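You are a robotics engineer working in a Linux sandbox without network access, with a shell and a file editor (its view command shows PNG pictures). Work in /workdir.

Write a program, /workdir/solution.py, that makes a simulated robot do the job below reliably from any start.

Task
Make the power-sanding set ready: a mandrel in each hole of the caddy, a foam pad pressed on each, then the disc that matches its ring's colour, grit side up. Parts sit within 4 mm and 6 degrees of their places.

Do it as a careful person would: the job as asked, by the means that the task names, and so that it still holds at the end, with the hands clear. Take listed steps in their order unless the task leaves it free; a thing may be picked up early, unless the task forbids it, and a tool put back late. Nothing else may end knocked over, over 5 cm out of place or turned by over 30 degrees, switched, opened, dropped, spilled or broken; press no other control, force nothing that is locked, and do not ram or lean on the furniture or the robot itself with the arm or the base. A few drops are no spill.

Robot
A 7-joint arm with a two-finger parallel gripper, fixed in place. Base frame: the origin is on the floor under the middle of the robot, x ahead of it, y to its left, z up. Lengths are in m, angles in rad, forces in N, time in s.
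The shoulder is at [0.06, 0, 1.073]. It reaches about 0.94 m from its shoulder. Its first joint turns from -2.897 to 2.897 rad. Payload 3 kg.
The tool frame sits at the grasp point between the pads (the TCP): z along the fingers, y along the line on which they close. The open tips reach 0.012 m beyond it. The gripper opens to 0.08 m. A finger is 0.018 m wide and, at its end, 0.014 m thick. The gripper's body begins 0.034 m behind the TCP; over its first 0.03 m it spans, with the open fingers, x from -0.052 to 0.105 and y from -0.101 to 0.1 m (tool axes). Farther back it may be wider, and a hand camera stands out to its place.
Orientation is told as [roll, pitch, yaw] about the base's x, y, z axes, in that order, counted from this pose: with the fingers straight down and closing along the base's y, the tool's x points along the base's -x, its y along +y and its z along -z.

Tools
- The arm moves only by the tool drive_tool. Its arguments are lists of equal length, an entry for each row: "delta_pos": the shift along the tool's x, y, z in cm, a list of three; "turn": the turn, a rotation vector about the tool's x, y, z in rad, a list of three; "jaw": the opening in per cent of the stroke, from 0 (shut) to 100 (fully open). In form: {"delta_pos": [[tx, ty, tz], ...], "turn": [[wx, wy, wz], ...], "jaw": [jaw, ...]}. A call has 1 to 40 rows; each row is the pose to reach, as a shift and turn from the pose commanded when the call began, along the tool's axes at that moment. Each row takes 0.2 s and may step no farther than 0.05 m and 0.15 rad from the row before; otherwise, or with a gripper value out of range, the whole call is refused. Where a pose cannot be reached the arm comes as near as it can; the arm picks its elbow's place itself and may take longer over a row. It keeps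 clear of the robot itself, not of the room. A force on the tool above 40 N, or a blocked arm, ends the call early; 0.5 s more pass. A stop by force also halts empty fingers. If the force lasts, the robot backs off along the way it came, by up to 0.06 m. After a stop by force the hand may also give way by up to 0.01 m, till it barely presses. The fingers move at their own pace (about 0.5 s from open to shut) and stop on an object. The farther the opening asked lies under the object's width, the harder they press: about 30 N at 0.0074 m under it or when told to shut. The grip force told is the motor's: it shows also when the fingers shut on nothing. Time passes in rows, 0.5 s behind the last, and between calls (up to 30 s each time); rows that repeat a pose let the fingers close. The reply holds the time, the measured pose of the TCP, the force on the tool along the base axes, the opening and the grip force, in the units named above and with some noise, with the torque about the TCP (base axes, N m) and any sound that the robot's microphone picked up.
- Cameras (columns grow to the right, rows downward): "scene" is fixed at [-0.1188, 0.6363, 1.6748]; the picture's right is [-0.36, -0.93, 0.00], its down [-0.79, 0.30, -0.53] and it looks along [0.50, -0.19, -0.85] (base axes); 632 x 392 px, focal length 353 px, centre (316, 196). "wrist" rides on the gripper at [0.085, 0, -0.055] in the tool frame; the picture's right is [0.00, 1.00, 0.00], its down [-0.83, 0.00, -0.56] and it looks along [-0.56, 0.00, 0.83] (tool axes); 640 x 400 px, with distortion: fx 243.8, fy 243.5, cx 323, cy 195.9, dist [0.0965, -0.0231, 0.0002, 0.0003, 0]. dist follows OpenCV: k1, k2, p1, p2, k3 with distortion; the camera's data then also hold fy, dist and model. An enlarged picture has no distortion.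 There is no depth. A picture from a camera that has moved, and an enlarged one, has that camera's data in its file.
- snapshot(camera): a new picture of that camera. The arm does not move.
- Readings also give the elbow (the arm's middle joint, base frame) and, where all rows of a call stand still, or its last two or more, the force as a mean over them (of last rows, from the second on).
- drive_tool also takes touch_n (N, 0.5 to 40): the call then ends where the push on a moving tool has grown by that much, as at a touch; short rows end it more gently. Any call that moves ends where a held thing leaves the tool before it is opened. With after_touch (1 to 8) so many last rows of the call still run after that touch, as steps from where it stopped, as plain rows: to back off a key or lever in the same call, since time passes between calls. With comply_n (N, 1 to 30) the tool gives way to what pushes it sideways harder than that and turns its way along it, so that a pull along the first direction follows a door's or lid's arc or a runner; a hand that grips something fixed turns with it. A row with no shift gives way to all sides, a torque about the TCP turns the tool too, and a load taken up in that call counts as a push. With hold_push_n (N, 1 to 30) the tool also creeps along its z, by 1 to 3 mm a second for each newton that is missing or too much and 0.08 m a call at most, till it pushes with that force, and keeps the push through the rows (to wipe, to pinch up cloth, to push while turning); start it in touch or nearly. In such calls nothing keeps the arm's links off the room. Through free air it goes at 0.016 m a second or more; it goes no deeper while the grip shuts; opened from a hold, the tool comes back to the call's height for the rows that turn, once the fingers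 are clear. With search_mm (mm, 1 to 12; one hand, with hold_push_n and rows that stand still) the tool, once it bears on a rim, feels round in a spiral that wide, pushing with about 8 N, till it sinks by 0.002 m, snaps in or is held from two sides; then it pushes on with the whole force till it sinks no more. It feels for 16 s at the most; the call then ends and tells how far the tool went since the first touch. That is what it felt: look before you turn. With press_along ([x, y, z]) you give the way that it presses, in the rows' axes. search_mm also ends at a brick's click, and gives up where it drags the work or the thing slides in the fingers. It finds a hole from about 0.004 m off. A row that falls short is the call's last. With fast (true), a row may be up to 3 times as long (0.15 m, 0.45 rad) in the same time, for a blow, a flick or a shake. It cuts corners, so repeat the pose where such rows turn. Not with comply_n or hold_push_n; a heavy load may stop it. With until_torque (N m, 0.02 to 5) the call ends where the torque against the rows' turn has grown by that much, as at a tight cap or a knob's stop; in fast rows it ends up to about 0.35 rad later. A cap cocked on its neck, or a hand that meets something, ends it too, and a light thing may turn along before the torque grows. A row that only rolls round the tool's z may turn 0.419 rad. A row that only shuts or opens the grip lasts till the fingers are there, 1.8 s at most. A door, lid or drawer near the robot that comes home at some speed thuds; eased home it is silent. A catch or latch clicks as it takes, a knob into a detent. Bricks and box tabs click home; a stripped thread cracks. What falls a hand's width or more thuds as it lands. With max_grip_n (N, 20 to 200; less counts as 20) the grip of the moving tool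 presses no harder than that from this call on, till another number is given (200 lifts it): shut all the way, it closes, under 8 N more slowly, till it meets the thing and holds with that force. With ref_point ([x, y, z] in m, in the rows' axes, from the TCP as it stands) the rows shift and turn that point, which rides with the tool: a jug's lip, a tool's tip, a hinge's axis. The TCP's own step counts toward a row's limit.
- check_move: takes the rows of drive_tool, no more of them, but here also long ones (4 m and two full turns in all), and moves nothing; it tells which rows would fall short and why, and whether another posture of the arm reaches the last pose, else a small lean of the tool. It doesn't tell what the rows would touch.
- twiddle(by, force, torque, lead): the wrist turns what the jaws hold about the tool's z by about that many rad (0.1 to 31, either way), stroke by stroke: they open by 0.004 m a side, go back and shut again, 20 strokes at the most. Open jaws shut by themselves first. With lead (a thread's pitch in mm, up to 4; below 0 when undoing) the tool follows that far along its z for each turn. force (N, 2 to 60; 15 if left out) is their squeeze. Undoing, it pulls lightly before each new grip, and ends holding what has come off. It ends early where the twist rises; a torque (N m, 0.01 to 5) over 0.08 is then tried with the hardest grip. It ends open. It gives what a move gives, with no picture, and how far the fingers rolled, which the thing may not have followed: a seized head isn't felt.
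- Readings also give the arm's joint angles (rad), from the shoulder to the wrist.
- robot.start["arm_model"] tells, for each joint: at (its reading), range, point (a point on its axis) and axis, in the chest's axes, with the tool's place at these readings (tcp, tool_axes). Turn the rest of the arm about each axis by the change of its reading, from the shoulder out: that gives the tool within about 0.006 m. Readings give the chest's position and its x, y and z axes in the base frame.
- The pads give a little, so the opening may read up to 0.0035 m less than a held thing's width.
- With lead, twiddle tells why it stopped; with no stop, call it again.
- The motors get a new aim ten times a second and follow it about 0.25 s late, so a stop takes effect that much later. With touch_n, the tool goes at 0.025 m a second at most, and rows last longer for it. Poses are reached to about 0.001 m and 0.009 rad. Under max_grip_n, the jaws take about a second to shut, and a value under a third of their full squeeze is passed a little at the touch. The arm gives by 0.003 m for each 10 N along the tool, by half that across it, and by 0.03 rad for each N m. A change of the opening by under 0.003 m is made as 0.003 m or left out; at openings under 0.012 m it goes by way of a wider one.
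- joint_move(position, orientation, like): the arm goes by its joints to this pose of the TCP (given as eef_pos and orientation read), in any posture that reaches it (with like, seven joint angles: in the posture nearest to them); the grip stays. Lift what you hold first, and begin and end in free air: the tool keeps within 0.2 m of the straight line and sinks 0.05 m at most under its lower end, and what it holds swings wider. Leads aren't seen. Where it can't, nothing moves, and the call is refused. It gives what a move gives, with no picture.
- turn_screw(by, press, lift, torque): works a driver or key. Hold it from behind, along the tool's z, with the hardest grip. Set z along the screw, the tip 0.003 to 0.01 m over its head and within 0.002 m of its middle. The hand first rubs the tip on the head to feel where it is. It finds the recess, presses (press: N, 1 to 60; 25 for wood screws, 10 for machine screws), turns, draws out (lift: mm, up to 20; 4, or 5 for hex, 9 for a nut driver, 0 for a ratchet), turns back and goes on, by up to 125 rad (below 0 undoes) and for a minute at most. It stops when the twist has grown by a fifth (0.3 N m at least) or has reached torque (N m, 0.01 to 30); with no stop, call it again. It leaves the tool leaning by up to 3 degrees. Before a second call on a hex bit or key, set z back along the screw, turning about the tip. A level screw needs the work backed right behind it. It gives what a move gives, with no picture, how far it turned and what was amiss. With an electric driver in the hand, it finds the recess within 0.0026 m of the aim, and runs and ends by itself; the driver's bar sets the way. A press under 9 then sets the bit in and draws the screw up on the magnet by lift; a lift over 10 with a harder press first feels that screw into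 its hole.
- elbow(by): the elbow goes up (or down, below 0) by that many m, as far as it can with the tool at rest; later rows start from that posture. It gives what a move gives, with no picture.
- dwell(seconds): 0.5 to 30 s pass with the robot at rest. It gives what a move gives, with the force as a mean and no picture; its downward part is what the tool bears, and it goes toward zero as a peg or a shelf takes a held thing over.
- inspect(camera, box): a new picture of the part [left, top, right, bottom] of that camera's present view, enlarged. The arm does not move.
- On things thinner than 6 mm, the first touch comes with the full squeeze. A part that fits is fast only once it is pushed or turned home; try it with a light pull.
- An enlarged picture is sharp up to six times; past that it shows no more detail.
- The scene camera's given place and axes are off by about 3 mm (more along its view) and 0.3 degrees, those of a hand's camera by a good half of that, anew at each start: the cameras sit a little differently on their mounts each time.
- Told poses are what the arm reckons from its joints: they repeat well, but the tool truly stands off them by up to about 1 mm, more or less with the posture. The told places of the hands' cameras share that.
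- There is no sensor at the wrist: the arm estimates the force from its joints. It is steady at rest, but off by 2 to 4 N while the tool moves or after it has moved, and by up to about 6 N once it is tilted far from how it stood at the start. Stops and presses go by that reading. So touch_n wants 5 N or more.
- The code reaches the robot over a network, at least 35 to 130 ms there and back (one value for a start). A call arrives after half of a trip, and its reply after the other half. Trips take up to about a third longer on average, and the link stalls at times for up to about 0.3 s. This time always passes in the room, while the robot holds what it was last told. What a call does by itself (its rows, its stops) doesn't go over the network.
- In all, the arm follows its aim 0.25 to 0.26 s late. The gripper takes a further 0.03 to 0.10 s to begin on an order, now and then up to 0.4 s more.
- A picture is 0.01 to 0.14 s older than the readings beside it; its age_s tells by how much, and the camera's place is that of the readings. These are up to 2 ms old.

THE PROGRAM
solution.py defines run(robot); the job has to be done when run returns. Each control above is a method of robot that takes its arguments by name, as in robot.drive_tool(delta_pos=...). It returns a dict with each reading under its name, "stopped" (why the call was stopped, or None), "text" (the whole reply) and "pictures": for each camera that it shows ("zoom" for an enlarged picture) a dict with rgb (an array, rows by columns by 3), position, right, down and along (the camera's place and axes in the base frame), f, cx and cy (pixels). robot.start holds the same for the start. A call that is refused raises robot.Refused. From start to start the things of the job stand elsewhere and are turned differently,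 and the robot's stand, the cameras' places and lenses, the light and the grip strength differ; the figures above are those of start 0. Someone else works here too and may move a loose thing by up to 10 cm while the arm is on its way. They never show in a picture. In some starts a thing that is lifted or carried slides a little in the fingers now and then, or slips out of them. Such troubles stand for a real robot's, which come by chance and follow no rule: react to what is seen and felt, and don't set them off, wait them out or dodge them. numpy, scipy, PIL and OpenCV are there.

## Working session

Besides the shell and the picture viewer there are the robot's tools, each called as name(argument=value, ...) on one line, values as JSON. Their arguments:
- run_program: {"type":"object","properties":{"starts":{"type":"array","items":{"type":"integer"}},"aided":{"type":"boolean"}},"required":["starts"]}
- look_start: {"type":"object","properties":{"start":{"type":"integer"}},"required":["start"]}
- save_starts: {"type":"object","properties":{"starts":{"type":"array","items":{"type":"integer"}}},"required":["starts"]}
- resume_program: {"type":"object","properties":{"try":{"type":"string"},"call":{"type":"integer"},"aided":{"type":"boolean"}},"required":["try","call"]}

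Start 0 reads:
clock: 0.0
eef_pos: [0.0024, 0.4404, 1.0356]
orientation: [-0.002, 0.0, 0.002]
force: [0.0, 0.0, 0.0]
torque: [0.0, 0.0, 0.0]
gripper_width: 0.0799
gripper_force: 0.0
joint angles: [0.895, -0.374, 0.775, 2.45, 0.311, 0.99, 1.457]
elbow: [-0.023, -0.011, 1.389]
chest position: [-0.0, -0.0001, 1.073]
chest axes: [[1.0, 0.0004, 0.0], [-0.0004, 1.0, 0.0], [0.0, 0.0, 1.0]]
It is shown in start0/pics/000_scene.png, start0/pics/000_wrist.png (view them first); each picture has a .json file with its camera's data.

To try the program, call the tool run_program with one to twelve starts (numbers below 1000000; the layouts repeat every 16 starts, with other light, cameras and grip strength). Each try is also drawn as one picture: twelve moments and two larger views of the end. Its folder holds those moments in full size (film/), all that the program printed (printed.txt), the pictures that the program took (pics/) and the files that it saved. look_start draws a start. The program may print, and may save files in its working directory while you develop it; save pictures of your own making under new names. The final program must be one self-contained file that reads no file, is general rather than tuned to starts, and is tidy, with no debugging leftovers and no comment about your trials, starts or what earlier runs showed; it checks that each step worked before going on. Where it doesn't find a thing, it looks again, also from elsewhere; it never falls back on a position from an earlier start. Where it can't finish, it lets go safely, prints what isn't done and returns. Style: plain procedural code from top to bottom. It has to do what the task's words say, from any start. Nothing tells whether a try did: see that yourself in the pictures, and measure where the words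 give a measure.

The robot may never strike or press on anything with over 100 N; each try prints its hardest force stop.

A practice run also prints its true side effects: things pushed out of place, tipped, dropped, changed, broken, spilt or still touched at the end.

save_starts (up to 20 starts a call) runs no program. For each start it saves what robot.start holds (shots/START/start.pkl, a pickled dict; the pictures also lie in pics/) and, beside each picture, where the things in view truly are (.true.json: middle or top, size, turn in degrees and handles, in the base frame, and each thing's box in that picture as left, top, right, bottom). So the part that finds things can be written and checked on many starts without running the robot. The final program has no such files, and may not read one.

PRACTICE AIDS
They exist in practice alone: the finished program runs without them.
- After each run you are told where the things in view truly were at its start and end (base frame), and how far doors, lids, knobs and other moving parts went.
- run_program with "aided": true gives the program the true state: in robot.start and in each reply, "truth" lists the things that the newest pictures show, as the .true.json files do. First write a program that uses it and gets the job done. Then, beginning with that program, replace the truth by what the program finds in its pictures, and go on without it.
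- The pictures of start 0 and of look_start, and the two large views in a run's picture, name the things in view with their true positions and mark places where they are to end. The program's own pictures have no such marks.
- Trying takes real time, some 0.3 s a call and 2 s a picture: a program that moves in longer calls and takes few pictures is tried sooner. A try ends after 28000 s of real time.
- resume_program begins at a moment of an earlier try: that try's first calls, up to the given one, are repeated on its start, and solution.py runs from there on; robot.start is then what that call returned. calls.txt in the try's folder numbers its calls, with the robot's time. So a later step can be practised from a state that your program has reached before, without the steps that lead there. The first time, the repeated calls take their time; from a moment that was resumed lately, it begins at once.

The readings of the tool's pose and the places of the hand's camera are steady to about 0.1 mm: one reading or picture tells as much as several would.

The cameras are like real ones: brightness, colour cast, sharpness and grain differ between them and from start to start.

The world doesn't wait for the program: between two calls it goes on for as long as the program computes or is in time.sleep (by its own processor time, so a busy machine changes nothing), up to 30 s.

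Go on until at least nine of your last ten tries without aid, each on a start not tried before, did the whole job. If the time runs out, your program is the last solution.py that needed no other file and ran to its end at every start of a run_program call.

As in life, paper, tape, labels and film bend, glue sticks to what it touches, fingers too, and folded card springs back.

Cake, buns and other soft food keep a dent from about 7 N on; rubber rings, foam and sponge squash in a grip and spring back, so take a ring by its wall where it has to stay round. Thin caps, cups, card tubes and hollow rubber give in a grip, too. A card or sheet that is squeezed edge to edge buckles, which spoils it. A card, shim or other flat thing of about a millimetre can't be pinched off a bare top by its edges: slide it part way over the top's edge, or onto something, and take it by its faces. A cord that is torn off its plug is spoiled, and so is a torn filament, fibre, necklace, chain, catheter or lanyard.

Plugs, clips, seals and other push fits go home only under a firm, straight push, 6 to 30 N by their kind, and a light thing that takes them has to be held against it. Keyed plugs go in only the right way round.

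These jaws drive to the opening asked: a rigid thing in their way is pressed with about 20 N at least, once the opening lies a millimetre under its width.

```bash
cd /workdir; ls -laR . | head -50; cat start0/pics/*.json; nproc; python3 -c "import cv2, scipy, numpy; print(cv2.__version__, scipy.__version__, numpy.__version__)"
```

```text
.:
total 16
drwxr-xr-x  4 agent agent 4096 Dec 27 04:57 .
drwxr-xr-x 22 root  root  4096 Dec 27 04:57 ..
drwxr-xr-x  2 agent agent 4096 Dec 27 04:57 pics
drwxr-xr-x  3 agent agent 4096 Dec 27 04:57 start0

./pics:
total 8
drwxr-xr-x 2 agent agent 4096 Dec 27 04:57 .
drwxr-xr-x 4 agent agent 4096 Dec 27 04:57 ..

./start0:
total 12
drwxr-xr-x 3 agent agent 4096 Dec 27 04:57 .
drwxr-xr-x 4 agent agent 4096 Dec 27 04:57 ..
drwxr-xr-x 2 agent agent 4096 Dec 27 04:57 pics

./start0/pics:
total 828
drwxr-xr-x 2 agent agent   4096 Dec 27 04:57 .
drwxr-xr-x 3 agent agent   4096 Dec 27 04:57 ..
-rw-r--r-- 1 agent agent    199 Jan  1  1970 000_scene.json
-rw-r--r-- 1 agent agent 425592 Jan  1  1970 000_scene.png
-rw-r--r-- 1 agent agent    275 Jan  1  1970 000_wrist.json
-rw-r--r-- 1 agent agent 402710 Jan  1  1970 000_wrist.png
{"position": [-0.1188, 0.6363, 1.6748], "right": [-0.3598, -0.933, 0.0], "down": [-0.7886, 0.3041, -0.5344], "along": [0.4986, -0.1923, -0.8452], "f": 353.1, "cx": 316.0, "cy": 196.0, "age_s": 0.095}{"position": [-0.0828, 0.4399, 1.0897], "right": [-0.0021, 1.0, -0.0012], "down": [0.8267, 0.0024, 0.5625], "along": [0.5625, 0.0002, -0.8267], "f": 243.8, "cx": 323.0, "cy": 195.9, "fy": 243.5, "dist": [0.0965, -0.0231, 0.0002, 0.0003, 0], "model": "radial", "age_s": 0.114}2
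4.12.0 1.16.1 2.3.5
```

View /workdir/start0/pics/000_scene.png

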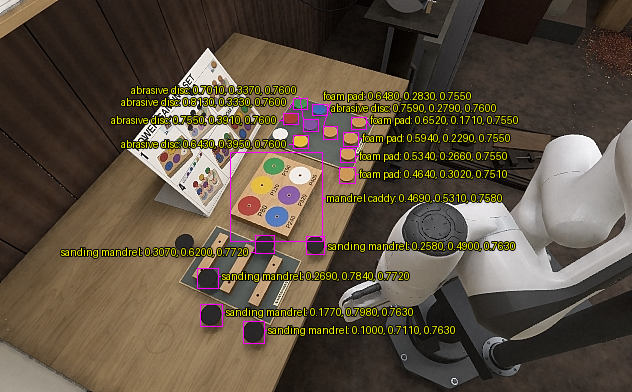

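View /workdir/start0/pics/000_wrist.png

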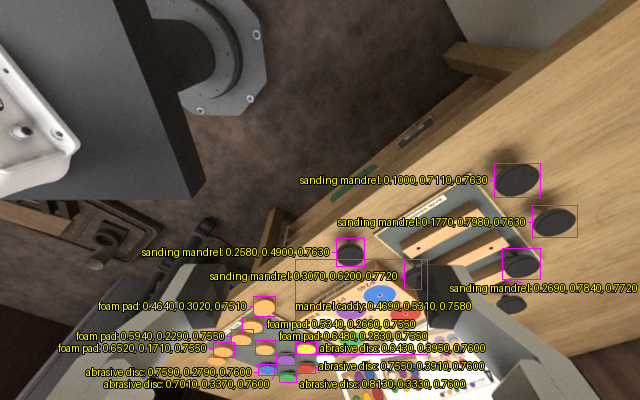

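save_starts(starts=[0,1,2,3,4,5,6,7,8,9,10,11,12,13,14,15])

```text
shots/0: start.pkl, pics/000_scene.true.json, pics/000_wrist.true.json
shots/1: start.pkl, pics/000_scene.true.json, pics/000_wrist.true.json
shots/2: start.pkl, pics/000_scene.true.json, pics/000_wrist.true.json
shots/3: start.pkl, pics/000_scene.true.json, pics/000_wrist.true.json
shots/4: start.pkl, pics/000_scene.true.json, pics/000_wrist.true.json
shots/5: start.pkl, pics/000_scene.true.json, pics/000_wrist.true.json
shots/6: start.pkl, pics/000_scene.true.json, pics/000_wrist.true.json
shots/7: start.pkl, pics/000_scene.true.json, pics/000_wrist.true.json
shots/8: start.pkl, pics/000_scene.true.json, pics/000_wrist.true.json
shots/9: start.pkl, pics/000_scene.true.json, pics/000_wrist.true.json
shots/10: start.pkl, pics/000_scene.true.json, pics/000_wrist.true.json
shots/11: start.pkl, pics/000_scene.true.json, pics/000_wrist.true.json
shots/12: start.pkl, pics/000_scene.true.json, pics/000_wrist.true.json
shots/13: start.pkl, pics/000_scene.true.json, pics/000_wrist.true.json
shots/14: start.pkl, pics/000_scene.true.json, pics/000_wrist.true.json
shots/15: start.pkl, pics/000_scene.true.json, pics/000_wrist.true.json
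```

look_start(start=1)

```text
clock: 0.0
eef_pos: [0.1554, 0.3409, 1.0387]
orientation: [0.0, -0.002, 0.002]
force: [0.0, 0.0, 0.0]
torque: [0.0, 0.0, 0.0]
gripper_width: 0.0799
gripper_force: 0.0
joint angles: [1.183, -0.576, 0.112, 2.712, 0.072, 1.004, 1.237]
elbow: [0.0119, -0.0921, 1.3831]
chest position: [-0.0001, -0.0001, 1.0731]
chest axes: [[1.0, 0.0004, 0.0], [-0.0004, 1.0, 0.0], [0.0, 0.0, 1.0]]
pictures: runs/002_start1/pics/000_scene.png, runs/002_start1/pics/000_wrist.png
```

```bash
cd /workdir; ls -R shots/0 runs; cat shots/0/pics/000_scene.true.json; echo; python3 -c "
import pickle
s=pickle.load(open('shots/0/start.pkl','rb'))
for k,v in s.items():
    if k!='pictures': print(k,':',v)
for k,v in s['pictures'].items(): print(k,{a:(b if a!='rgb' else b.shape) for a,b in v.items()})
"
```

```text
runs:
002_start1

runs/002_start1:
pics

runs/002_start1/pics:
000_scene.json
000_scene.png
000_wrist.json
000_wrist.png

shots/0:
pics
start.pkl

shots/0/pics:
000_scene.json
000_scene.png
000_scene.true.json
000_wrist.json
000_wrist.png
000_wrist.true.json
{"time_s": 0.0, "things": [{"name": "mandrel caddy", "centre": [0.469, 0.531, 0.758], "size": [0.25, 0.19, 0.036], "yaw": -45.0, "tilt": 0, "foot_top_z": [0.74, 0.776], "box": [230, 152, 322, 241]}, {"name": "sanding mandrel", "centre": [0.177, 0.798, 0.763], "size": [0.05, 0.05, 0.047], "yaw": 35.0, "tilt": 0, "foot_top_z": [0.74, 0.787], "box": [200, 304, 222, 326]}, {"name": "foam pad", "centre": [0.464, 0.302, 0.751], "size": [0.05, 0.05, 0.012], "yaw": -124.0, "tilt": 12, "foot_top_z": [0.739, 0.763], "box": [339, 167, 355, 183]}, {"name": "abrasive disc", "centre": [0.755, 0.391, 0.76], "size": [0.052, 0.052, 0.005], "yaw": -45.0, "tilt": 0, "foot_top_z": [0.758, 0.763], "box": [283, 113, 298, 124]},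 {"name": "sanding mandrel", "centre": [0.307, 0.62, 0.772], "size": [0.05, 0.05, 0.047], "yaw": -126.0, "tilt": 0, "foot_top_z": [0.749, 0.796], "box": [255, 235, 274, 253]}, {"name": "foam pad", "centre": [0.594, 0.229, 0.755], "size": [0.05, 0.05, 0.012], "yaw": -45.0, "tilt": 0, "foot_top_z": [0.749, 0.761], "box": [343, 132, 358, 146]}, {"name": "abrasive disc", "centre": [0.643, 0.395, 0.76], "size": [0.052, 0.052, 0.005], "yaw": -45.0, "tilt": 0, "foot_top_z": [0.758, 0.763], "box": [293, 135, 308, 148]}, {"name": "sanding mandrel", "centre": [0.1, 0.711, 0.763], "size": [0.05, 0.05, 0.047], "yaw": -108.0, "tilt": 0, "foot_top_z": [0.74, 0.787], "box": [243, 321, 264, 343]}, {"name": "foam pad", "centre": [0.652, 0.171, 0.755], "size": [0.05, 0.05, 0.012], "yaw": -45.0, "tilt": 0, "foot_top_z": [0.749, 0.761], "box": [351, 117, 366, 129]}, {"name": "abrasive disc", "centre": [0.813, 0.333, 0.76], "size": [0.052, 0.052, 0.005], "yaw": -45.0, "tilt": 0, "foot_top_z": [0.758, 0.763], "box": [293, 98, 307, 109]}, {"name": "sanding mandrel", "centre": [0.258, 0.49, 0.763], "size": [0.05, 0.05, 0.047], "yaw": -148.0, "tilt": 0, "foot_top_z": [0.74, 0.787], "box": [306, 236, 324, 254]}, {"name": "foam pad", "centre": [0.534, 0.266, 0.755], "size": [0.05, 0.05, 0.012], "yaw": 130.0, "tilt": 0, "foot_top_z": [0.749, 0.761], "box": [340, 148, 355, 162]}, {"name": "abrasive disc", "centre": [0.759, 0.279, 0.76], "size": [0.052, 0.052, 0.005], "yaw": -45.0, "tilt": 0, "foot_top_z": [0.758, 0.763], "box": [312, 104, 327, 115]}, {"name": "sanding mandrel", "centre": [0.269, 0.784, 0.772], "size": [0.05, 0.05, 0.047], "yaw": -50.0, "tilt": 0, "foot_top_z": [0.749, 0.796], "box": [197, 268, 218, 288]}, {"name": "foam pad", "centre": [0.648, 0.283, 0.755], "size": [0.05, 0.05, 0.012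], "yaw": -45.0, "tilt": 0, "foot_top_z": [0.749, 0.761], "box": [323, 126, 337, 139]}, {"name": "abrasive disc", "centre": [0.701, 0.337, 0.76], "size": [0.052, 0.052, 0.005], "yaw": -45.0, "tilt": 0, "foot_top_z": [0.758, 0.763], "box": [303, 119, 318, 131]}]}
stopped : None
text : clock: 0.0
eef_pos: [0.0024, 0.4404, 1.0356]
orientation: [-0.002, 0.0, 0.002]
force: [0.0, 0.0, 0.0]
torque: [0.0, 0.0, 0.0]
gripper_width: 0.0799
gripper_force: 0.0
joint angles: [0.895, -0.374, 0.775, 2.45, 0.311, 0.99, 1.457]
elbow: [-0.023, -0.011, 1.389]
chest position: [-0.0, -0.0001, 1.073]
chest axes: [[1.0, 0.0004, 0.0], [-0.0004, 1.0, 0.0], [0.0, 0.0, 1.0]]
clock : 0.0
eef_pos : [0.0024, 0.4404, 1.0356]
orientation : [-0.002, 0.0, 0.002]
force : [0.0, 0.0, 0.0]
torque : [0.0, 0.0, 0.0]
gripper_width : 0.0799
gripper_force : 0.0
joint angles : [0.895, -0.374, 0.775, 2.45, 0.311, 0.99, 1.457]
elbow : [-0.023, -0.011, 1.389]
chest position : [-0.0, -0.0001, 1.073]
chest axes : [[1.0, 0.0004, 0.0], [-0.0004, 1.0, 0.0], [0.0, 0.0, 1.0]]
arm_model : {'at': [0.89535, -0.37315, 0.7744, 2.44992, 0.31049, 0.98873, 1.457], 'range': [[-2.86234, 2.86234], [-1.72788, 1.72788], [-2.86234, 2.86234], [0.10472, 3.03687], [-2.86234, 2.86234], [-0.57596, 3.12414], [-3.64774, 2.07694]], 'point': [[0.06, 0.0, 0.0], [0.06, 0.0, 0.0], [-0.012, -0.0899, 0.2942], [-0.0227, -0.011, 0.3158], [-0.0072, 0.3533, 0.1697], [-0.0072, 0.3533, 0.1697], [0.0025, 0.4406, 0.0626]], 'axis': [[0.0, 0.0, 1.0], [-0.7804, 0.6253, 0.0], [-0.228, -0.2845, 0.9312], [-0.965, -0.0612, -0.255], [0.093, 0.8293, -0.551], [-0.9938, 0.1114, 0.0], [-0.0002, -0.0015, -1.0]], 'slides': [False, False, False, False, False, False, False], 'tcp': [0.0025, 0.4405, -0.0374], 'tool_axes': [[-1.0, -0.0021, 0.0002], [-0.0021, 1.0, -0.0015], [-0.0002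, -0.0015, -1.0]]}
scene {'position': array([-0.1188,  0.6363,  1.6748]), 'right': array([-0.3598, -0.933 ,  0.    ]), 'down': array([-0.7886,  0.3041, -0.5344]), 'along': array([ 0.4986, -0.1923, -0.8452]), 'f': 353.1, 'cx': 316.0, 'cy': 196.0, 'age_s': 0.095, 'rgb': (392, 632, 3)}
wrist {'position': array([-0.0828,  0.4399,  1.0897]), 'right': array([-0.0021,  1.    , -0.0012]), 'down': array([0.8267, 0.0024, 0.5625]), 'along': array([ 5.625e-01,  2.000e-04, -8.267e-01]), 'f': 243.8, 'cx': 323.0, 'cy': 195.9, 'fy': 243.5, 'dist': array([ 0.0965, -0.0231,  0.0002,  0.0003,  0.    ]), 'model': 'radial', 'age_s': 0.114, 'rgb': (400, 640, 3)}
```

View /workdir/runs/002_start1/pics/000_scene.png

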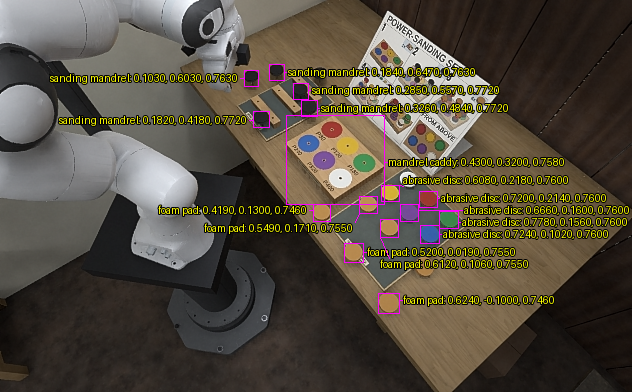

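```bash
cd /workdir; mkdir -p tmp; cat > tmp/mont.py <<'E'
import pickle, numpy as np, cv2
ims=[]
for i in range(16):
    s=pickle.load(open(f'shots/{i}/start.pkl','rb'))
    p=s['pictures']['scene']
    im=cv2.cvtColor(p['rgb'],cv2.COLOR_RGB2BGR).copy()
    print(i,im.shape,p['position'],p['along'],p['f'],s['eef_pos'],s['orientation'], s['chest position'], s['pictures']['wrist']['f'],s['pictures']['wrist']['dist'],s['pictures']['wrist']['rgb'].shape)
    im=cv2.resize(im,(632,392))
    cv2.putText(im,str(i),(5,25),0,1,(0,255,255),2)
    ims.append(im)
for k in range(2):
    a=ims[k*8:k*8+8]+[np.zeros_like(ims[0])]
    cv2.imwrite(f'tmp/m{k}.png',np.vstack([np.hstack(a[j*3:j*3+3]) for j in range(3)]))
E
python3 tmp/mont.py; python3 - <<'E'
import json
for i in range(16):
    t=json.load(open(f'/workdir/shots/{i}/pics/000_scene.true.json'))['things']
    print('---',i)
    for n in ['mandrel caddy','sanding mandrel','foam pad','abrasive disc']:
        print(n,[(x['centre'],x['tilt']) + ((x['yaw'],x['size']) if n=='mandrel caddy' else ()) for x in t if x['name']==n])
    print(set(x['name'] for x in t))
E
```

```text
0 (392, 632, 3) [-0.1188  0.6363  1.6748] [ 0.4986 -0.1923 -0.8452] 353.1 [0.0024, 0.4404, 1.0356] [-0.002, 0.0, 0.002] [-0.0, -0.0001, 1.073] 243.8 [ 0.0965 -0.0231  0.0002  0.0003  0.    ] (400, 640, 3)
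1 (392, 632, 3) [ 0.4734 -0.357   1.7031] [-0.0688  0.4834 -0.8727] 371.7 [0.1554, 0.3409, 1.0387] [0.0, -0.002, 0.002] [-0.0001, -0.0001, 1.0731] 243.8 [ 0.0965 -0.0231  0.0002  0.0003  0.    ] (400, 640, 3)
2 (392, 632, 3) [ 0.7323 -0.3582  1.5961] [-0.2326  0.5722 -0.7865] 426.1 [0.4403, 0.2036, 1.0683] [0.0, 0.0, 0.0] [0.0, 0.0001, 1.0731] 243.8 [ 0.0965 -0.0231  0.0002  0.0003  0.    ] (400, 640, 3)
3 (392, 632, 3) [ 0.607 -0.284  1.597] [-0.1229  0.6437 -0.7554] 486.0 [0.4145, 0.3206, 0.9985] [0.0, 0.0, 0.0] [0.0001, 0.0, 1.073] 243.8 [ 0.0965 -0.0231  0.0002  0.0003  0.    ] (400, 640, 3)
4 (392, 632, 3) [ 0.6878 -0.3742  1.6115] [-0.1274  0.5962 -0.7927] 382.8 [0.3812, 0.3003, 1.0374] [0.0, 0.0, 0.0] [-0.0, -0.0001, 1.073] 243.8 [ 0.0965 -0.0231  0.0002  0.0003  0.    ] (400, 640, 3)
5 (392, 632, 3) [0.0733 0.2682 1.846 ] [ 0.2443  0.0091 -0.9697] 327.8 [0.5135, -0.1212, 1.0301] [-0.003, 0.0, 0.0] [-0.0001, -0.0001, 1.0731] 243.8 [ 0.0965 -0.0231  0.0002  0.0003  0.    ] (400, 640, 3)
6 (392, 632, 3) [ 0.4865 -0.3367  1.4928] [-0.17    0.7142 -0.6789] 464.1 [0.3956, 0.2614, 1.0477] [0.0, 0.0, 0.002] [0.0, 0.0, 1.0729] 243.8 [ 0.0965 -0.0231  0.0002  0.0003  0.    ] (400, 640, 3)
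7 (392, 632, 3) [ 0.457  -0.4835  1.5086] [-0.0928  0.7195 -0.6883] 447.4 [0.1527, 0.444, 1.0777] [-0.003, 0.0, 0.0] [0.0, 0.0001, 1.0731] 243.8 [ 0.0965 -0.0231  0.0002  0.0003  0.    ] (400, 640, 3)
8 (392, 632, 3) [ 0.6662 -0.5958  1.4465] [-0.1013  0.7927 -0.6011] 467.9 [0.4937, 0.0698, 1.0364] [0.0, 0.0, 0.0] [0.0, 0.0001, 1.0731] 243.8 [ 0.0965 -0.0231  0.0002  0.0003  0.    ] (400, 640, 3)
9 (392, 632, 3) [ 0.5766 -0.4122  1.5917] [-0.09    0.6565 -0.7489] 488.5 [0.3781, 0.2846, 1.0911] [0.0, 0.0, 0.0] [0.0, -0.0001, 1.073] 243.8 [ 0.0965 -0.0231  0.0002  0.0003  0.    ] (400, 640, 3)
10 (392, 632, 3) [-0.241   0.564   1.6838] [ 0.5115 -0.1556 -0.8451] 457.3 [0.4282, 0.2731, 1.0939] [-0.002, 0.0, 0.0] [0.0001, 0.0001, 1.073] 243.8 [ 0.0965 -0.0231  0.0002  0.0003  0.    ] (400, 640, 3)
11 (392, 632, 3) [-0.0223  0.3569  1.8137] [ 0.3002  0.0628 -0.9518] 394.6 [0.4687, 0.1256, 1.0571] [0.0, 0.0, -0.002] [0.0001, -0.0001, 1.073] 243.8 [ 0.0965 -0.0231  0.0002  0.0003  0.    ] (400, 640, 3)
12 (392, 632, 3) [-0.2316  0.4611  1.689 ] [ 0.5761 -0.1268 -0.8075] 420.8 [0.4622, 0.1482, 1.0067] [0.0, 0.0, 0.0] [-0.0, 0.0, 1.0731] 243.8 [ 0.0965 -0.0231  0.0002  0.0003  0.    ] (400, 640, 3)
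13 (392, 632, 3) [ 0.5465 -1.0189  1.9321] [-0.0731  0.7748 -0.6279] 538.5 [0.4202, 0.2278, 1.0231] [0.0, 0.0, 0.0] [-0.0001, -0.0001, 1.0731] 243.8 [ 0.0965 -0.0231  0.0002  0.0003  0.    ] (400, 640, 3)
14 (392, 632, 3) [ 0.3218 -0.4987  1.6879] [ 0.3151  0.3875 -0.8663] 420.2 [0.4556, 0.1675, 0.9944] [0.0, 0.0, -0.002] [0.0002, 0.0, 1.0728] 243.8 [ 0.0965 -0.0231  0.0002  0.0003  0.    ] (400, 640, 3)
15 (392, 632, 3) [ 0.263  -0.7489  1.5525] [ 0.2636  0.6175 -0.7411] 408.3 [0.4346, 0.1917, 1.0528] [0.0, 0.0, 0.0] [-0.0001, -0.0, 1.073] 243.8 [ 0.0965 -0.0231  0.0002  0.0003  0.    ] (400, 640, 3)
--- 0
mandrel caddy [([0.469, 0.531, 0.758], 0, -45.0, [0.25, 0.19, 0.036])]
sanding mandrel [([0.177, 0.798, 0.763], 0), ([0.307, 0.62, 0.772], 0), ([0.1, 0.711, 0.763], 0), ([0.258, 0.49, 0.763], 0), ([0.269, 0.784, 0.772], 0)]
foam pad [([0.464, 0.302, 0.751], 12), ([0.594, 0.229, 0.755], 0), ([0.652, 0.171, 0.755], 0), ([0.534, 0.266, 0.755], 0), ([0.648, 0.283, 0.755], 0)]
abrasive disc [([0.755, 0.391, 0.76], 0), ([0.643, 0.395, 0.76], 0), ([0.813, 0.333, 0.76], 0), ([0.759, 0.279, 0.76], 0), ([0.701, 0.337, 0.76], 0)]
{'foam pad', 'mandrel caddy', 'sanding mandrel', 'abrasive disc'}
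--- 1
mandrel caddy [([0.43, 0.32, 0.758], 0, -45.0, [0.25, 0.19, 0.036])]
sanding mandrel [([0.285, 0.557, 0.772], 0), ([0.182, 0.418, 0.772], 0), ([0.103, 0.603, 0.763], 0), ([0.326, 0.484, 0.772], 0), ([0.184, 0.647, 0.763], 0)]
foam pad [([0.549, 0.171, 0.755], 0), ([0.52, 0.019, 0.755], 0), ([0.624, -0.1, 0.746], 0), ([0.419, 0.13, 0.746], 0), ([0.612, 0.106, 0.755], 0)]
abrasive disc [([0.72, 0.214, 0.76], 0), ([0.608, 0.218, 0.76], 0), ([0.778, 0.156, 0.76], 0), ([0.724, 0.102, 0.76], 0), ([0.666, 0.16, 0.76], 0)]
{'foam pad', 'mandrel caddy', 'sanding mandrel', 'abrasive disc'}
--- 2
mandrel caddy [([0.514, 0.403, 0.758], 0, 45.0, [0.25, 0.19, 0.036])]
sanding mandrel [([0.225, 0.436, 0.763], 0), ([0.326, 0.746, 0.763], 0), ([0.331, 0.345, 0.763], 0), ([0.376, 0.656, 0.772], 0), ([0.44, 0.593, 0.772], 0)]
foam pad [([0.526, 0.169, 0.746], 0), ([0.676, 0.057, 0.755], 0), ([0.726, -0.047, 0.752], 14), ([0.597, 0.202, 0.754], 20), ([0.718, 0.142, 0.755], 0)]
abrasive disc [([0.826, 0.249, 0.76], 0), ([0.714, 0.253, 0.76], 0), ([0.884, 0.191, 0.76], 0), ([0.83, 0.138, 0.76], 0), ([0.772, 0.195, 0.76], 0)]
{'foam pad', 'mandrel caddy', 'sanding mandrel', 'abrasive disc'}
--- 3
mandrel caddy [([0.417, 0.497, 0.758], 0, 46.0, [0.25, 0.19, 0.036])]
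sanding mandrel [([0.06, 0.686, 0.763], 0), ([0.237, 0.538, 0.772], 0), ([0.206, 0.454, 0.763], 0), ([0.324, 0.644, 0.772], 0)]
foam pad [([0.501, 0.252, 0.755], 0), ([0.522, 0.16, 0.755], 0), ([0.844, 0.257, 0.746], 0), ([0.602, 0.101, 0.755], 0), ([0.612, 0.248, 0.755], 0), ([0.67, 0.19, 0.755], 0)]
abrasive disc [([0.72, 0.355, 0.76], 0), ([0.608, 0.359, 0.76], 0), ([0.778, 0.297, 0.76], 0), ([0.724, 0.244, 0.76], 0), ([0.666, 0.301, 0.76], 0)]
{'foam pad', 'mandrel caddy', 'sanding mandrel', 'abrasive disc'}
--- 4
mandrel caddy [([0.479, 0.303, 0.758], 0, 140.0, [0.25, 0.19, 0.036])]
sanding mandrel [([0.315, 0.728, 0.763], 0), ([0.387, 0.509, 0.772], 0), ([0.257, 0.649, 0.763], 0), ([0.175, 0.488, 0.763], 0), ([0.398, 0.669, 0.772], 0)]
foam pad [([0.569, 0.103, 0.754], 19), ([0.665, 0.088, 0.755], 0), ([0.724, -0.066, 0.746], 0), ([0.684, -0.001, 0.755], 0), ([0.718, 0.141, 0.755], 0)]
abrasive disc [([0.826, 0.249, 0.76], 0), ([0.714, 0.253, 0.76], 0), ([0.884, 0.191, 0.76], 0), ([0.83, 0.137, 0.76], 0), ([0.772, 0.195, 0.76], 0)]
{'foam pad', 'mandrel caddy', 'sanding mandrel', 'abrasive disc'}
--- 5
mandrel caddy [([0.394, 0.28, 0.758], 0, -149.0, [0.25, 0.19, 0.036])]
sanding mandrel [([0.091, 0.592, 0.763], 0), ([0.091, 0.474, 0.772], 0), ([0.169, 0.667, 0.763], 0), ([0.274, 0.478, 0.772], 0), ([0.239, 0.577, 0.772], 0)]
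foam pad [([0.498, 0.053, 0.755], 0), ([0.594, -0.019, 0.755], 0), ([0.651, -0.075, 0.751], 13), ([0.571, 0.156, 0.755], 0), ([0.627, 0.096, 0.755], 0)]
abrasive disc [([0.739, 0.2, 0.76], 0), ([0.627, 0.208, 0.76], 0), ([0.794, 0.139, 0.76], 0), ([0.739, 0.088, 0.76], 0), ([0.683, 0.148, 0.76], 0)]
{'foam pad', 'mandrel caddy', 'sanding mandrel', 'abrasive disc'}
--- 6
mandrel caddy [([0.304, 0.454, 0.758], 0, -127.0, [0.25, 0.19, 0.036])]
sanding mandrel [([0.058, 0.768, 0.763], 0), ([0.08, 0.539, 0.772], 0), ([0.122, 0.678, 0.772], 0), ([0.183, 0.612, 0.772], 0), ([0.16, 0.854, 0.763], 0)]
foam pad [([0.411, 0.245, 0.755], 0), ([0.486, 0.181, 0.755], 0), ([0.541, 0.11, 0.755], 0), ([0.484, 0.306, 0.755], 0), ([0.544, 0.25, 0.755], 0)]
abrasive disc [([0.649, 0.359, 0.76], 0), ([0.537, 0.361, 0.76], 0), ([0.708, 0.302, 0.76], 0), ([0.655, 0.248, 0.76], 0), ([0.596, 0.304, 0.76], 0)]
{'foam pad', 'mandrel caddy', 'sanding mandrel', 'abrasive disc'}
--- 7
mandrel caddy [([0.389, 0.352, 0.758], 0, -46.0, [0.25, 0.19, 0.036])]
sanding mandrel [([0.112, 0.521, 0.772], 0), ([0.16, 0.394, 0.772], 0), ([0.021, 0.567, 0.763], 0), ([0.293, 0.513, 0.772], 0), ([0.149, 0.691, 0.763], 0)]
foam pad [([0.433, 0.12, 0.755], 0), ([0.536, 0.077, 0.755], 0), ([0.633, -0.021, 0.746], 0), ([0.519, 0.2, 0.755], 0), ([0.69, 0.037, 0.746], 0)]
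abrasive disc [([0.684, 0.249, 0.76], 0), ([0.573, 0.253, 0.76], 0), ([0.742, 0.191, 0.76], 0), ([0.689, 0.137, 0.76], 0), ([0.631, 0.195, 0.76], 0)]
{'foam pad', 'mandrel caddy', 'sanding mandrel', 'abrasive disc'}
--- 8
mandrel caddy [([0.546, 0.291, 0.758], 0, -126.0, [0.25, 0.19, 0.036])]
sanding mandrel [([0.272, 0.401, 0.772], 0), ([0.124, 0.474, 0.763], 0), ([0.225, 0.551, 0.763], 0), ([0.367, 0.348, 0.757], 68), ([0.506, 0.677, 0.763], 0)]
foam pad [([0.553, 0.075, 0.755], 0), ([0.63, 0.018, 0.755], 0), ([0.732, -0.088, 0.753], 18), ([0.655, 0.136, 0.755], 0), ([0.713, 0.077, 0.755], 0)]
abrasive disc [([0.82, 0.185, 0.76], 0), ([0.709, 0.189, 0.76], 0), ([0.878, 0.126, 0.76], 0), ([0.824, 0.073, 0.76], 0), ([0.766, 0.131, 0.76], 0)]
{'foam pad', 'mandrel caddy', 'sanding mandrel', 'abrasive disc'}
--- 9
mandrel caddy [([0.49, 0.395, 0.758], 0, -44.0, [0.25, 0.19, 0.036])]
sanding mandrel [([0.181, 0.598, 0.772], 0), ([0.261, 0.42, 0.763], 0), ([0.385, 0.54, 0.772], 0), ([0.304, 0.762, 0.763], 0), ([0.508, 0.597, 0.763], 0)]
foam pad [([0.562, 0.195, 0.755], 0), ([0.634, 0.138, 0.755], 0), ([0.693, 0.014, 0.755], 0), ([0.625, 0.235, 0.755], 0), ([0.75, 0.072, 0.755], 0)]
abrasive disc [([0.79, 0.285, 0.76], 0), ([0.679, 0.289, 0.76], 0), ([0.848, 0.227, 0.76], 0), ([0.795, 0.173, 0.76], 0), ([0.737, 0.231, 0.76], 0)]
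{'foam pad', 'mandrel caddy', 'sanding mandrel', 'abrasive disc'}
--- 10
mandrel caddy [([0.341, 0.383, 0.758], 0, -57.0, [0.25, 0.19, 0.036])]
sanding mandrel [([0.054, 0.642, 0.763], 0), ([0.082, 0.448, 0.763], 0), ([0.229, 0.713, 0.772], 0), ([0.026, 0.515, 0.763], 0), ([0.167, 0.77, 0.763], 0)]
foam pad [([0.389, 0.171, 0.755], 0), ([0.472, 0.111, 0.755], 0), ([0.495, 0.228, 0.755], 0), ([0.568, -0.022, 0.746], 0), ([0.573, 0.147, 0.755], 0)]
abrasive disc [([0.649, 0.284, 0.76], 0), ([0.537, 0.288, 0.76], 0), ([0.707, 0.226, 0.76], 0), ([0.653, 0.173, 0.76], 0), ([0.595, 0.231, 0.76], 0)]
{'foam pad', 'mandrel caddy', 'sanding mandrel', 'abrasive disc'}
--- 11
mandrel caddy [([0.354, 0.405, 0.758], 0, -54.0, [0.25, 0.19, 0.036])]
sanding mandrel [([0.034, 0.626, 0.763], 0), ([0.109, 0.487, 0.772], 0), ([0.085, 0.72, 0.763], 0), ([0.203, 0.568, 0.772], 0), ([0.199, 0.692, 0.772], 0)]
foam pad [([0.437, 0.184, 0.755], 0), ([0.488, 0.037, 0.752], 14), ([0.488, 0.246, 0.755], 0), ([0.361, 0.169, 0.752], 14), ([0.549, 0.177, 0.755], 0)]
abrasive disc [([0.659, 0.281, 0.76], 0), ([0.548, 0.289, 0.76], 0), ([0.715, 0.222, 0.76], 0), ([0.66, 0.169, 0.76], 0), ([0.604, 0.229, 0.76], 0)]
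{'foam pad', 'mandrel caddy', 'sanding mandrel', 'abrasive disc'}
--- 12
mandrel caddy [([0.39, 0.399, 0.758], 0, -47.0, [0.25, 0.19, 0.036])]
sanding mandrel [([0.201, 0.603, 0.772], 0), ([0.159, 0.451, 0.763], 0), ([0.122, 0.704, 0.763], 0), ([0.284, 0.576, 0.772], 0), ([0.195, 0.776, 0.763], 0)]
foam pad [([0.466, 0.199, 0.755], 0), ([0.558, 0.121, 0.755], 0), ([0.615, 0.04, 0.755], 0), ([0.525, 0.269, 0.755], 0), ([0.603, 0.189, 0.755], 0)]
abrasive disc [([0.708, 0.298, 0.76], 0), ([0.596, 0.3, 0.76], 0), ([0.767, 0.242, 0.76], 0), ([0.715, 0.187, 0.76], 0), ([0.655, 0.244, 0.76], 0)]
{'foam pad', 'mandrel caddy', 'sanding mandrel', 'abrasive disc'}
--- 13
mandrel caddy [([0.451, 0.45, 0.758], 0, 39.0, [0.25, 0.19, 0.036])]
sanding mandrel [([0.197, 0.469, 0.763], 0), ([0.151, 0.732, 0.763], 0), ([0.283, 0.497, 0.763], 0), ([0.095, 0.66, 0.763], 0)]
foam pad [([0.511, 0.19, 0.755], 0), ([0.616, 0.13, 0.755], 0), ([0.658, 0.055, 0.755], 0), ([0.544, 0.28, 0.755], 0), ([0.697, 0.166, 0.755], 0), ([0.778, 0.119, 0.746], 0)]
abrasive disc [([0.755, 0.32, 0.76], 0), ([0.643, 0.324, 0.76], 0), ([0.813, 0.262, 0.76], 0), ([0.759, 0.208, 0.76], 0), ([0.701, 0.266, 0.76], 0)]
{'foam pad', 'mandrel caddy', 'sanding mandrel', 'abrasive disc'}
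--- 14
mandrel caddy [([0.676, 0.028, 0.758], 0, -88.0, [0.25, 0.19, 0.036])]
sanding mandrel [([0.589, 0.447, 0.763], 0), ([0.622, 0.211, 0.772], 0), ([0.702, 0.345, 0.772], 0), ([0.533, 0.238, 0.763], 0), ([0.697, 0.442, 0.763], 0)]
foam pad [([0.515, -0.137, 0.752], 13), ([0.539, -0.415, 0.746], 0), ([0.582, -0.34, 0.755], 0), ([0.658, -0.176, 0.755], 0), ([0.721, -0.416, 0.746], 0)]
abrasive disc [([0.81, -0.258, 0.76], 0), ([0.734, -0.176, 0.76], 0), ([0.81, -0.34, 0.76], 0), ([0.734, -0.34, 0.76], 0), ([0.734, -0.258, 0.76], 0)]
{'foam pad', 'mandrel caddy', 'sanding mandrel', 'abrasive disc'}
--- 15
mandrel caddy [([0.625, -0.059, 0.758], 0, -177.0, [0.25, 0.19, 0.036])]
sanding mandrel [([0.541, 0.36, 0.763], 0), ([0.48, 0.197, 0.763], 0), ([0.66, 0.227, 0.772], 0), ([0.611, 0.097, 0.772], 0), ([0.719, 0.341, 0.763], 0)]
foam pad [([0.471, -0.251, 0.753], 16), ([0.532, -0.358, 0.755], 0), ([0.465, -0.483, 0.752], 13), ([0.608, -0.276, 0.755], 0), ([0.608, -0.358, 0.755], 0)]
abrasive disc [([0.76, -0.358, 0.76], 0), ([0.684, -0.276, 0.76], 0), ([0.76, -0.44, 0.76], 0), ([0.684, -0.44, 0.76], 0), ([0.684, -0.358, 0.76], 0)]
{'foam pad', 'mandrel caddy', 'sanding mandrel', 'abrasive disc'}
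```

View /workdir/tmp/m0.png

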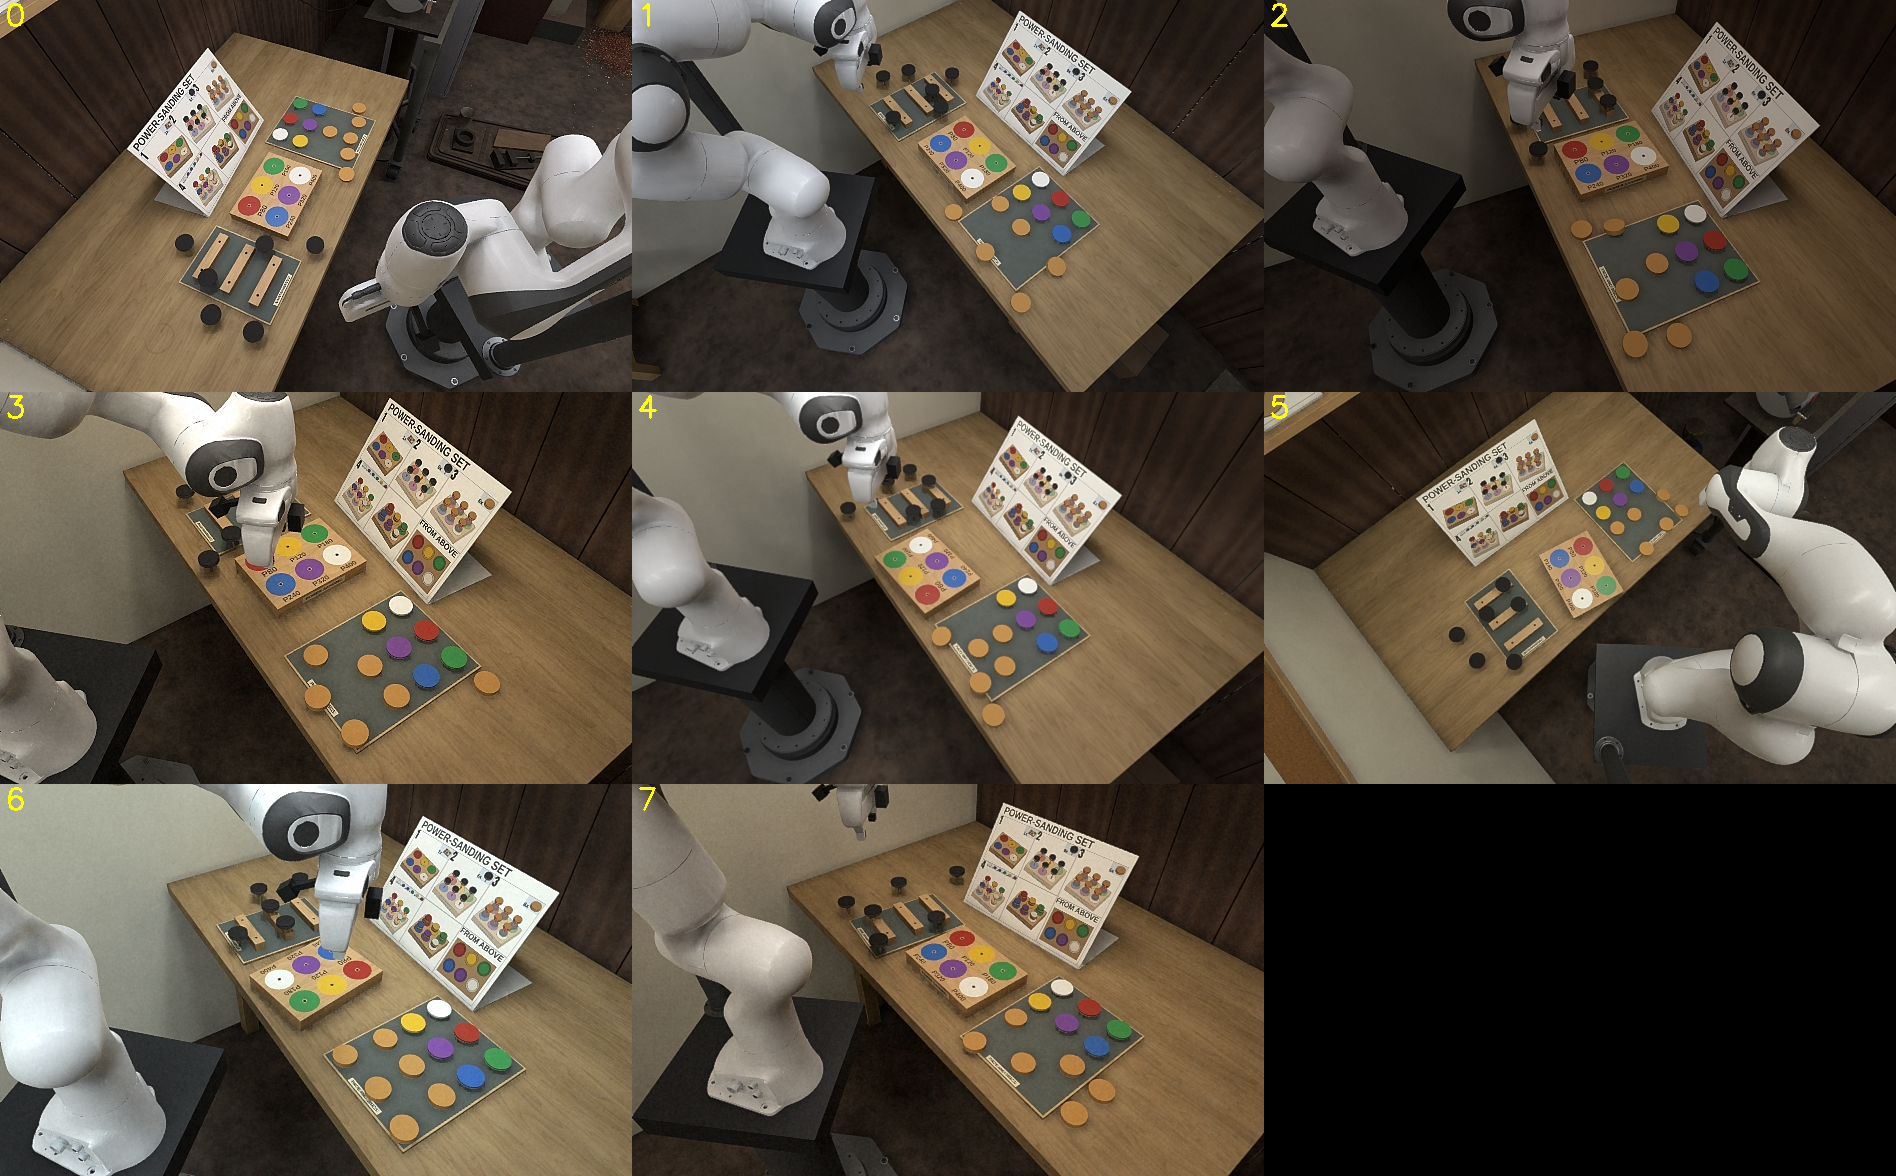

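View /workdir/tmp/m1.png

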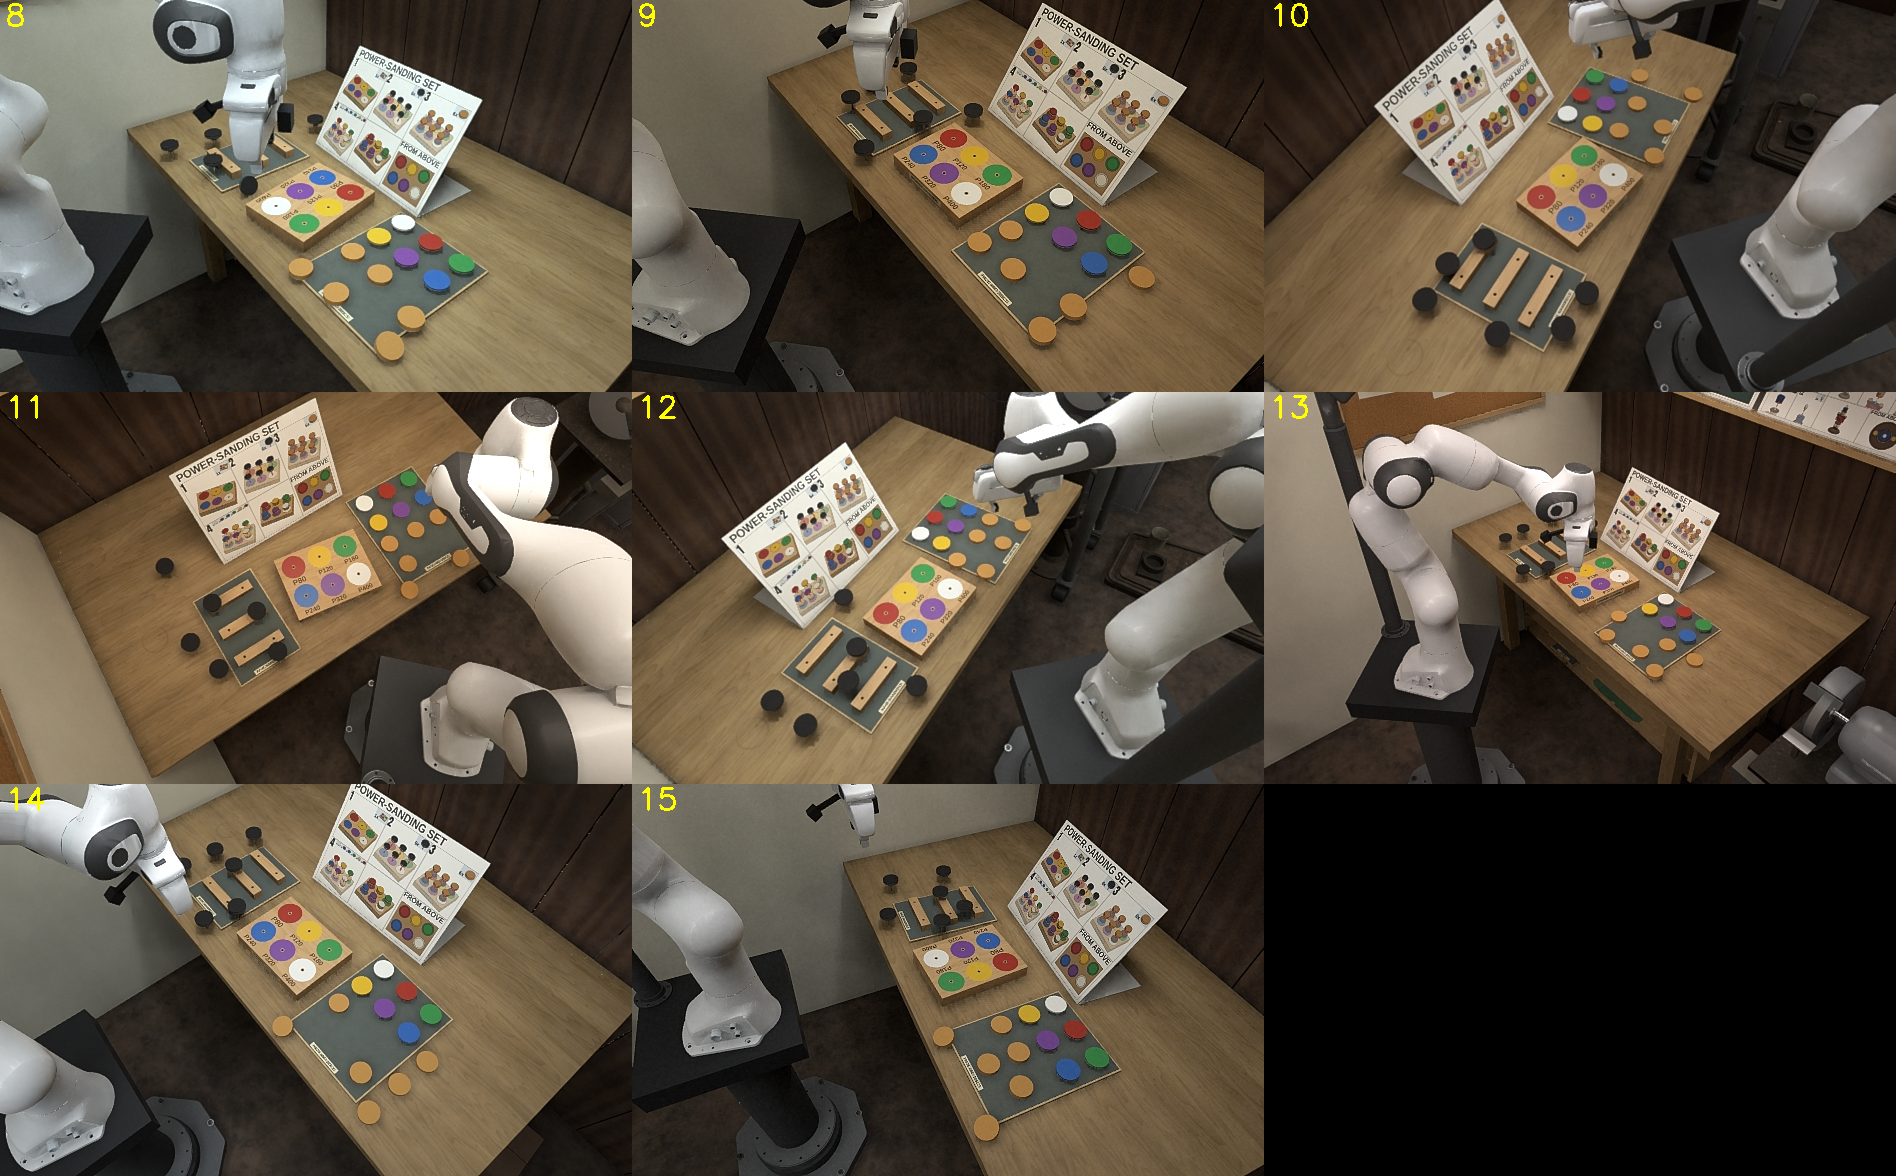

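```bash
cd /workdir; cat > tmp/base.py <<'E'
import numpy as np, cv2, pickle
from scipy.spatial.transform import Rotation as Rot
R0=np.diag([-1.,1.,-1.])
def rot_of(o): return Rot.from_euler('xyz',o).as_matrix()@R0
def down(yaw): return rot_of([0,0,yaw])
class Arm:
    def __init__(s,robot):
        s.r=robot; s.last=robot.start; s.jaw=100
        s.sync()
    def sync(s):
        s.p=np.array(s.last['eef_pos'],float); s.R=rot_of(s.last['orientation'])
    def go(s,p,R=None,jaw=None,step=0.045,astep=0.14,hold=0,**kw):
        p=np.array(p,float); R=s.R if R is None else R
        if jaw is not None: s.jaw=jaw
        while True:
            d=s.R.T@(p-s.p); w=Rot.from_matrix(s.R.T@R).as_rotvec()
            n=max(1,int(np.ceil(max(np.linalg.norm(d)/step,np.linalg.norm(w)/astep))))
            m=min(n,40-hold)
            f=[(i+1)/n for i in range(m)]+[m/n]*hold
            s.last=s.r.drive_tool(delta_pos=[list(map(float,d*100*a)) for a in f],turn=[list(map(float,w*a)) for a in f],jaw=[float(s.jaw)]*len(f),**kw)
            if s.last['stopped']:
                print('stopped',s.last['stopped']); s.sync(); return s.last
            s.p=s.p+s.R@d*f[-1]; s.R=s.R@Rot.from_rotvec(w*f[-1]).as_matrix()
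            if m==n: return s.last
E
cat tmp/base.py > solution.py; cat >> solution.py <<'E'
def run(robot):
    a=Arm(robot)
    print([m for m in dir(robot) if not m.startswith('__')])
    print(robot.start.get('truth'))
    r=robot.inspect(camera='scene',box=[120,40,280,220])
    print(r['text']); print({k:v for k,v in r['pictures']['zoom'].items() if k!='rgb'}, r['pictures']['zoom']['rgb'].shape)
    r=robot.inspect(camera='scene',box=[170,220,330,350])
    r=robot.inspect(camera='scene',box=[265,90,385,190])
    r=a.go([0.15,0.66,0.92],down(np.radians(45)))
    print(r['text'], r.keys(), r['pictures'].keys())
    r=robot.snapshot(camera='wrist')
    print(r['text'])
    r=robot.inspect(camera='wrist',box=[220,80,420,205])
    r=a.go([0.45,0.5,0.92],down(np.radians(45)))
    print(r['text'])
    r=robot.snapshot(camera='wrist')
    r=a.go([0.62,0.28,0.90],down(np.radians(45)))
    print(r['text'])
    r=robot.snapshot(camera='wrist')
    r=robot.inspect(camera='wrist',box=[220,80,420,205])
    print(r['text'])
    r=robot.inspect(camera='scene',box=[200,20,500,220])
E
```

```text
(no output)
```

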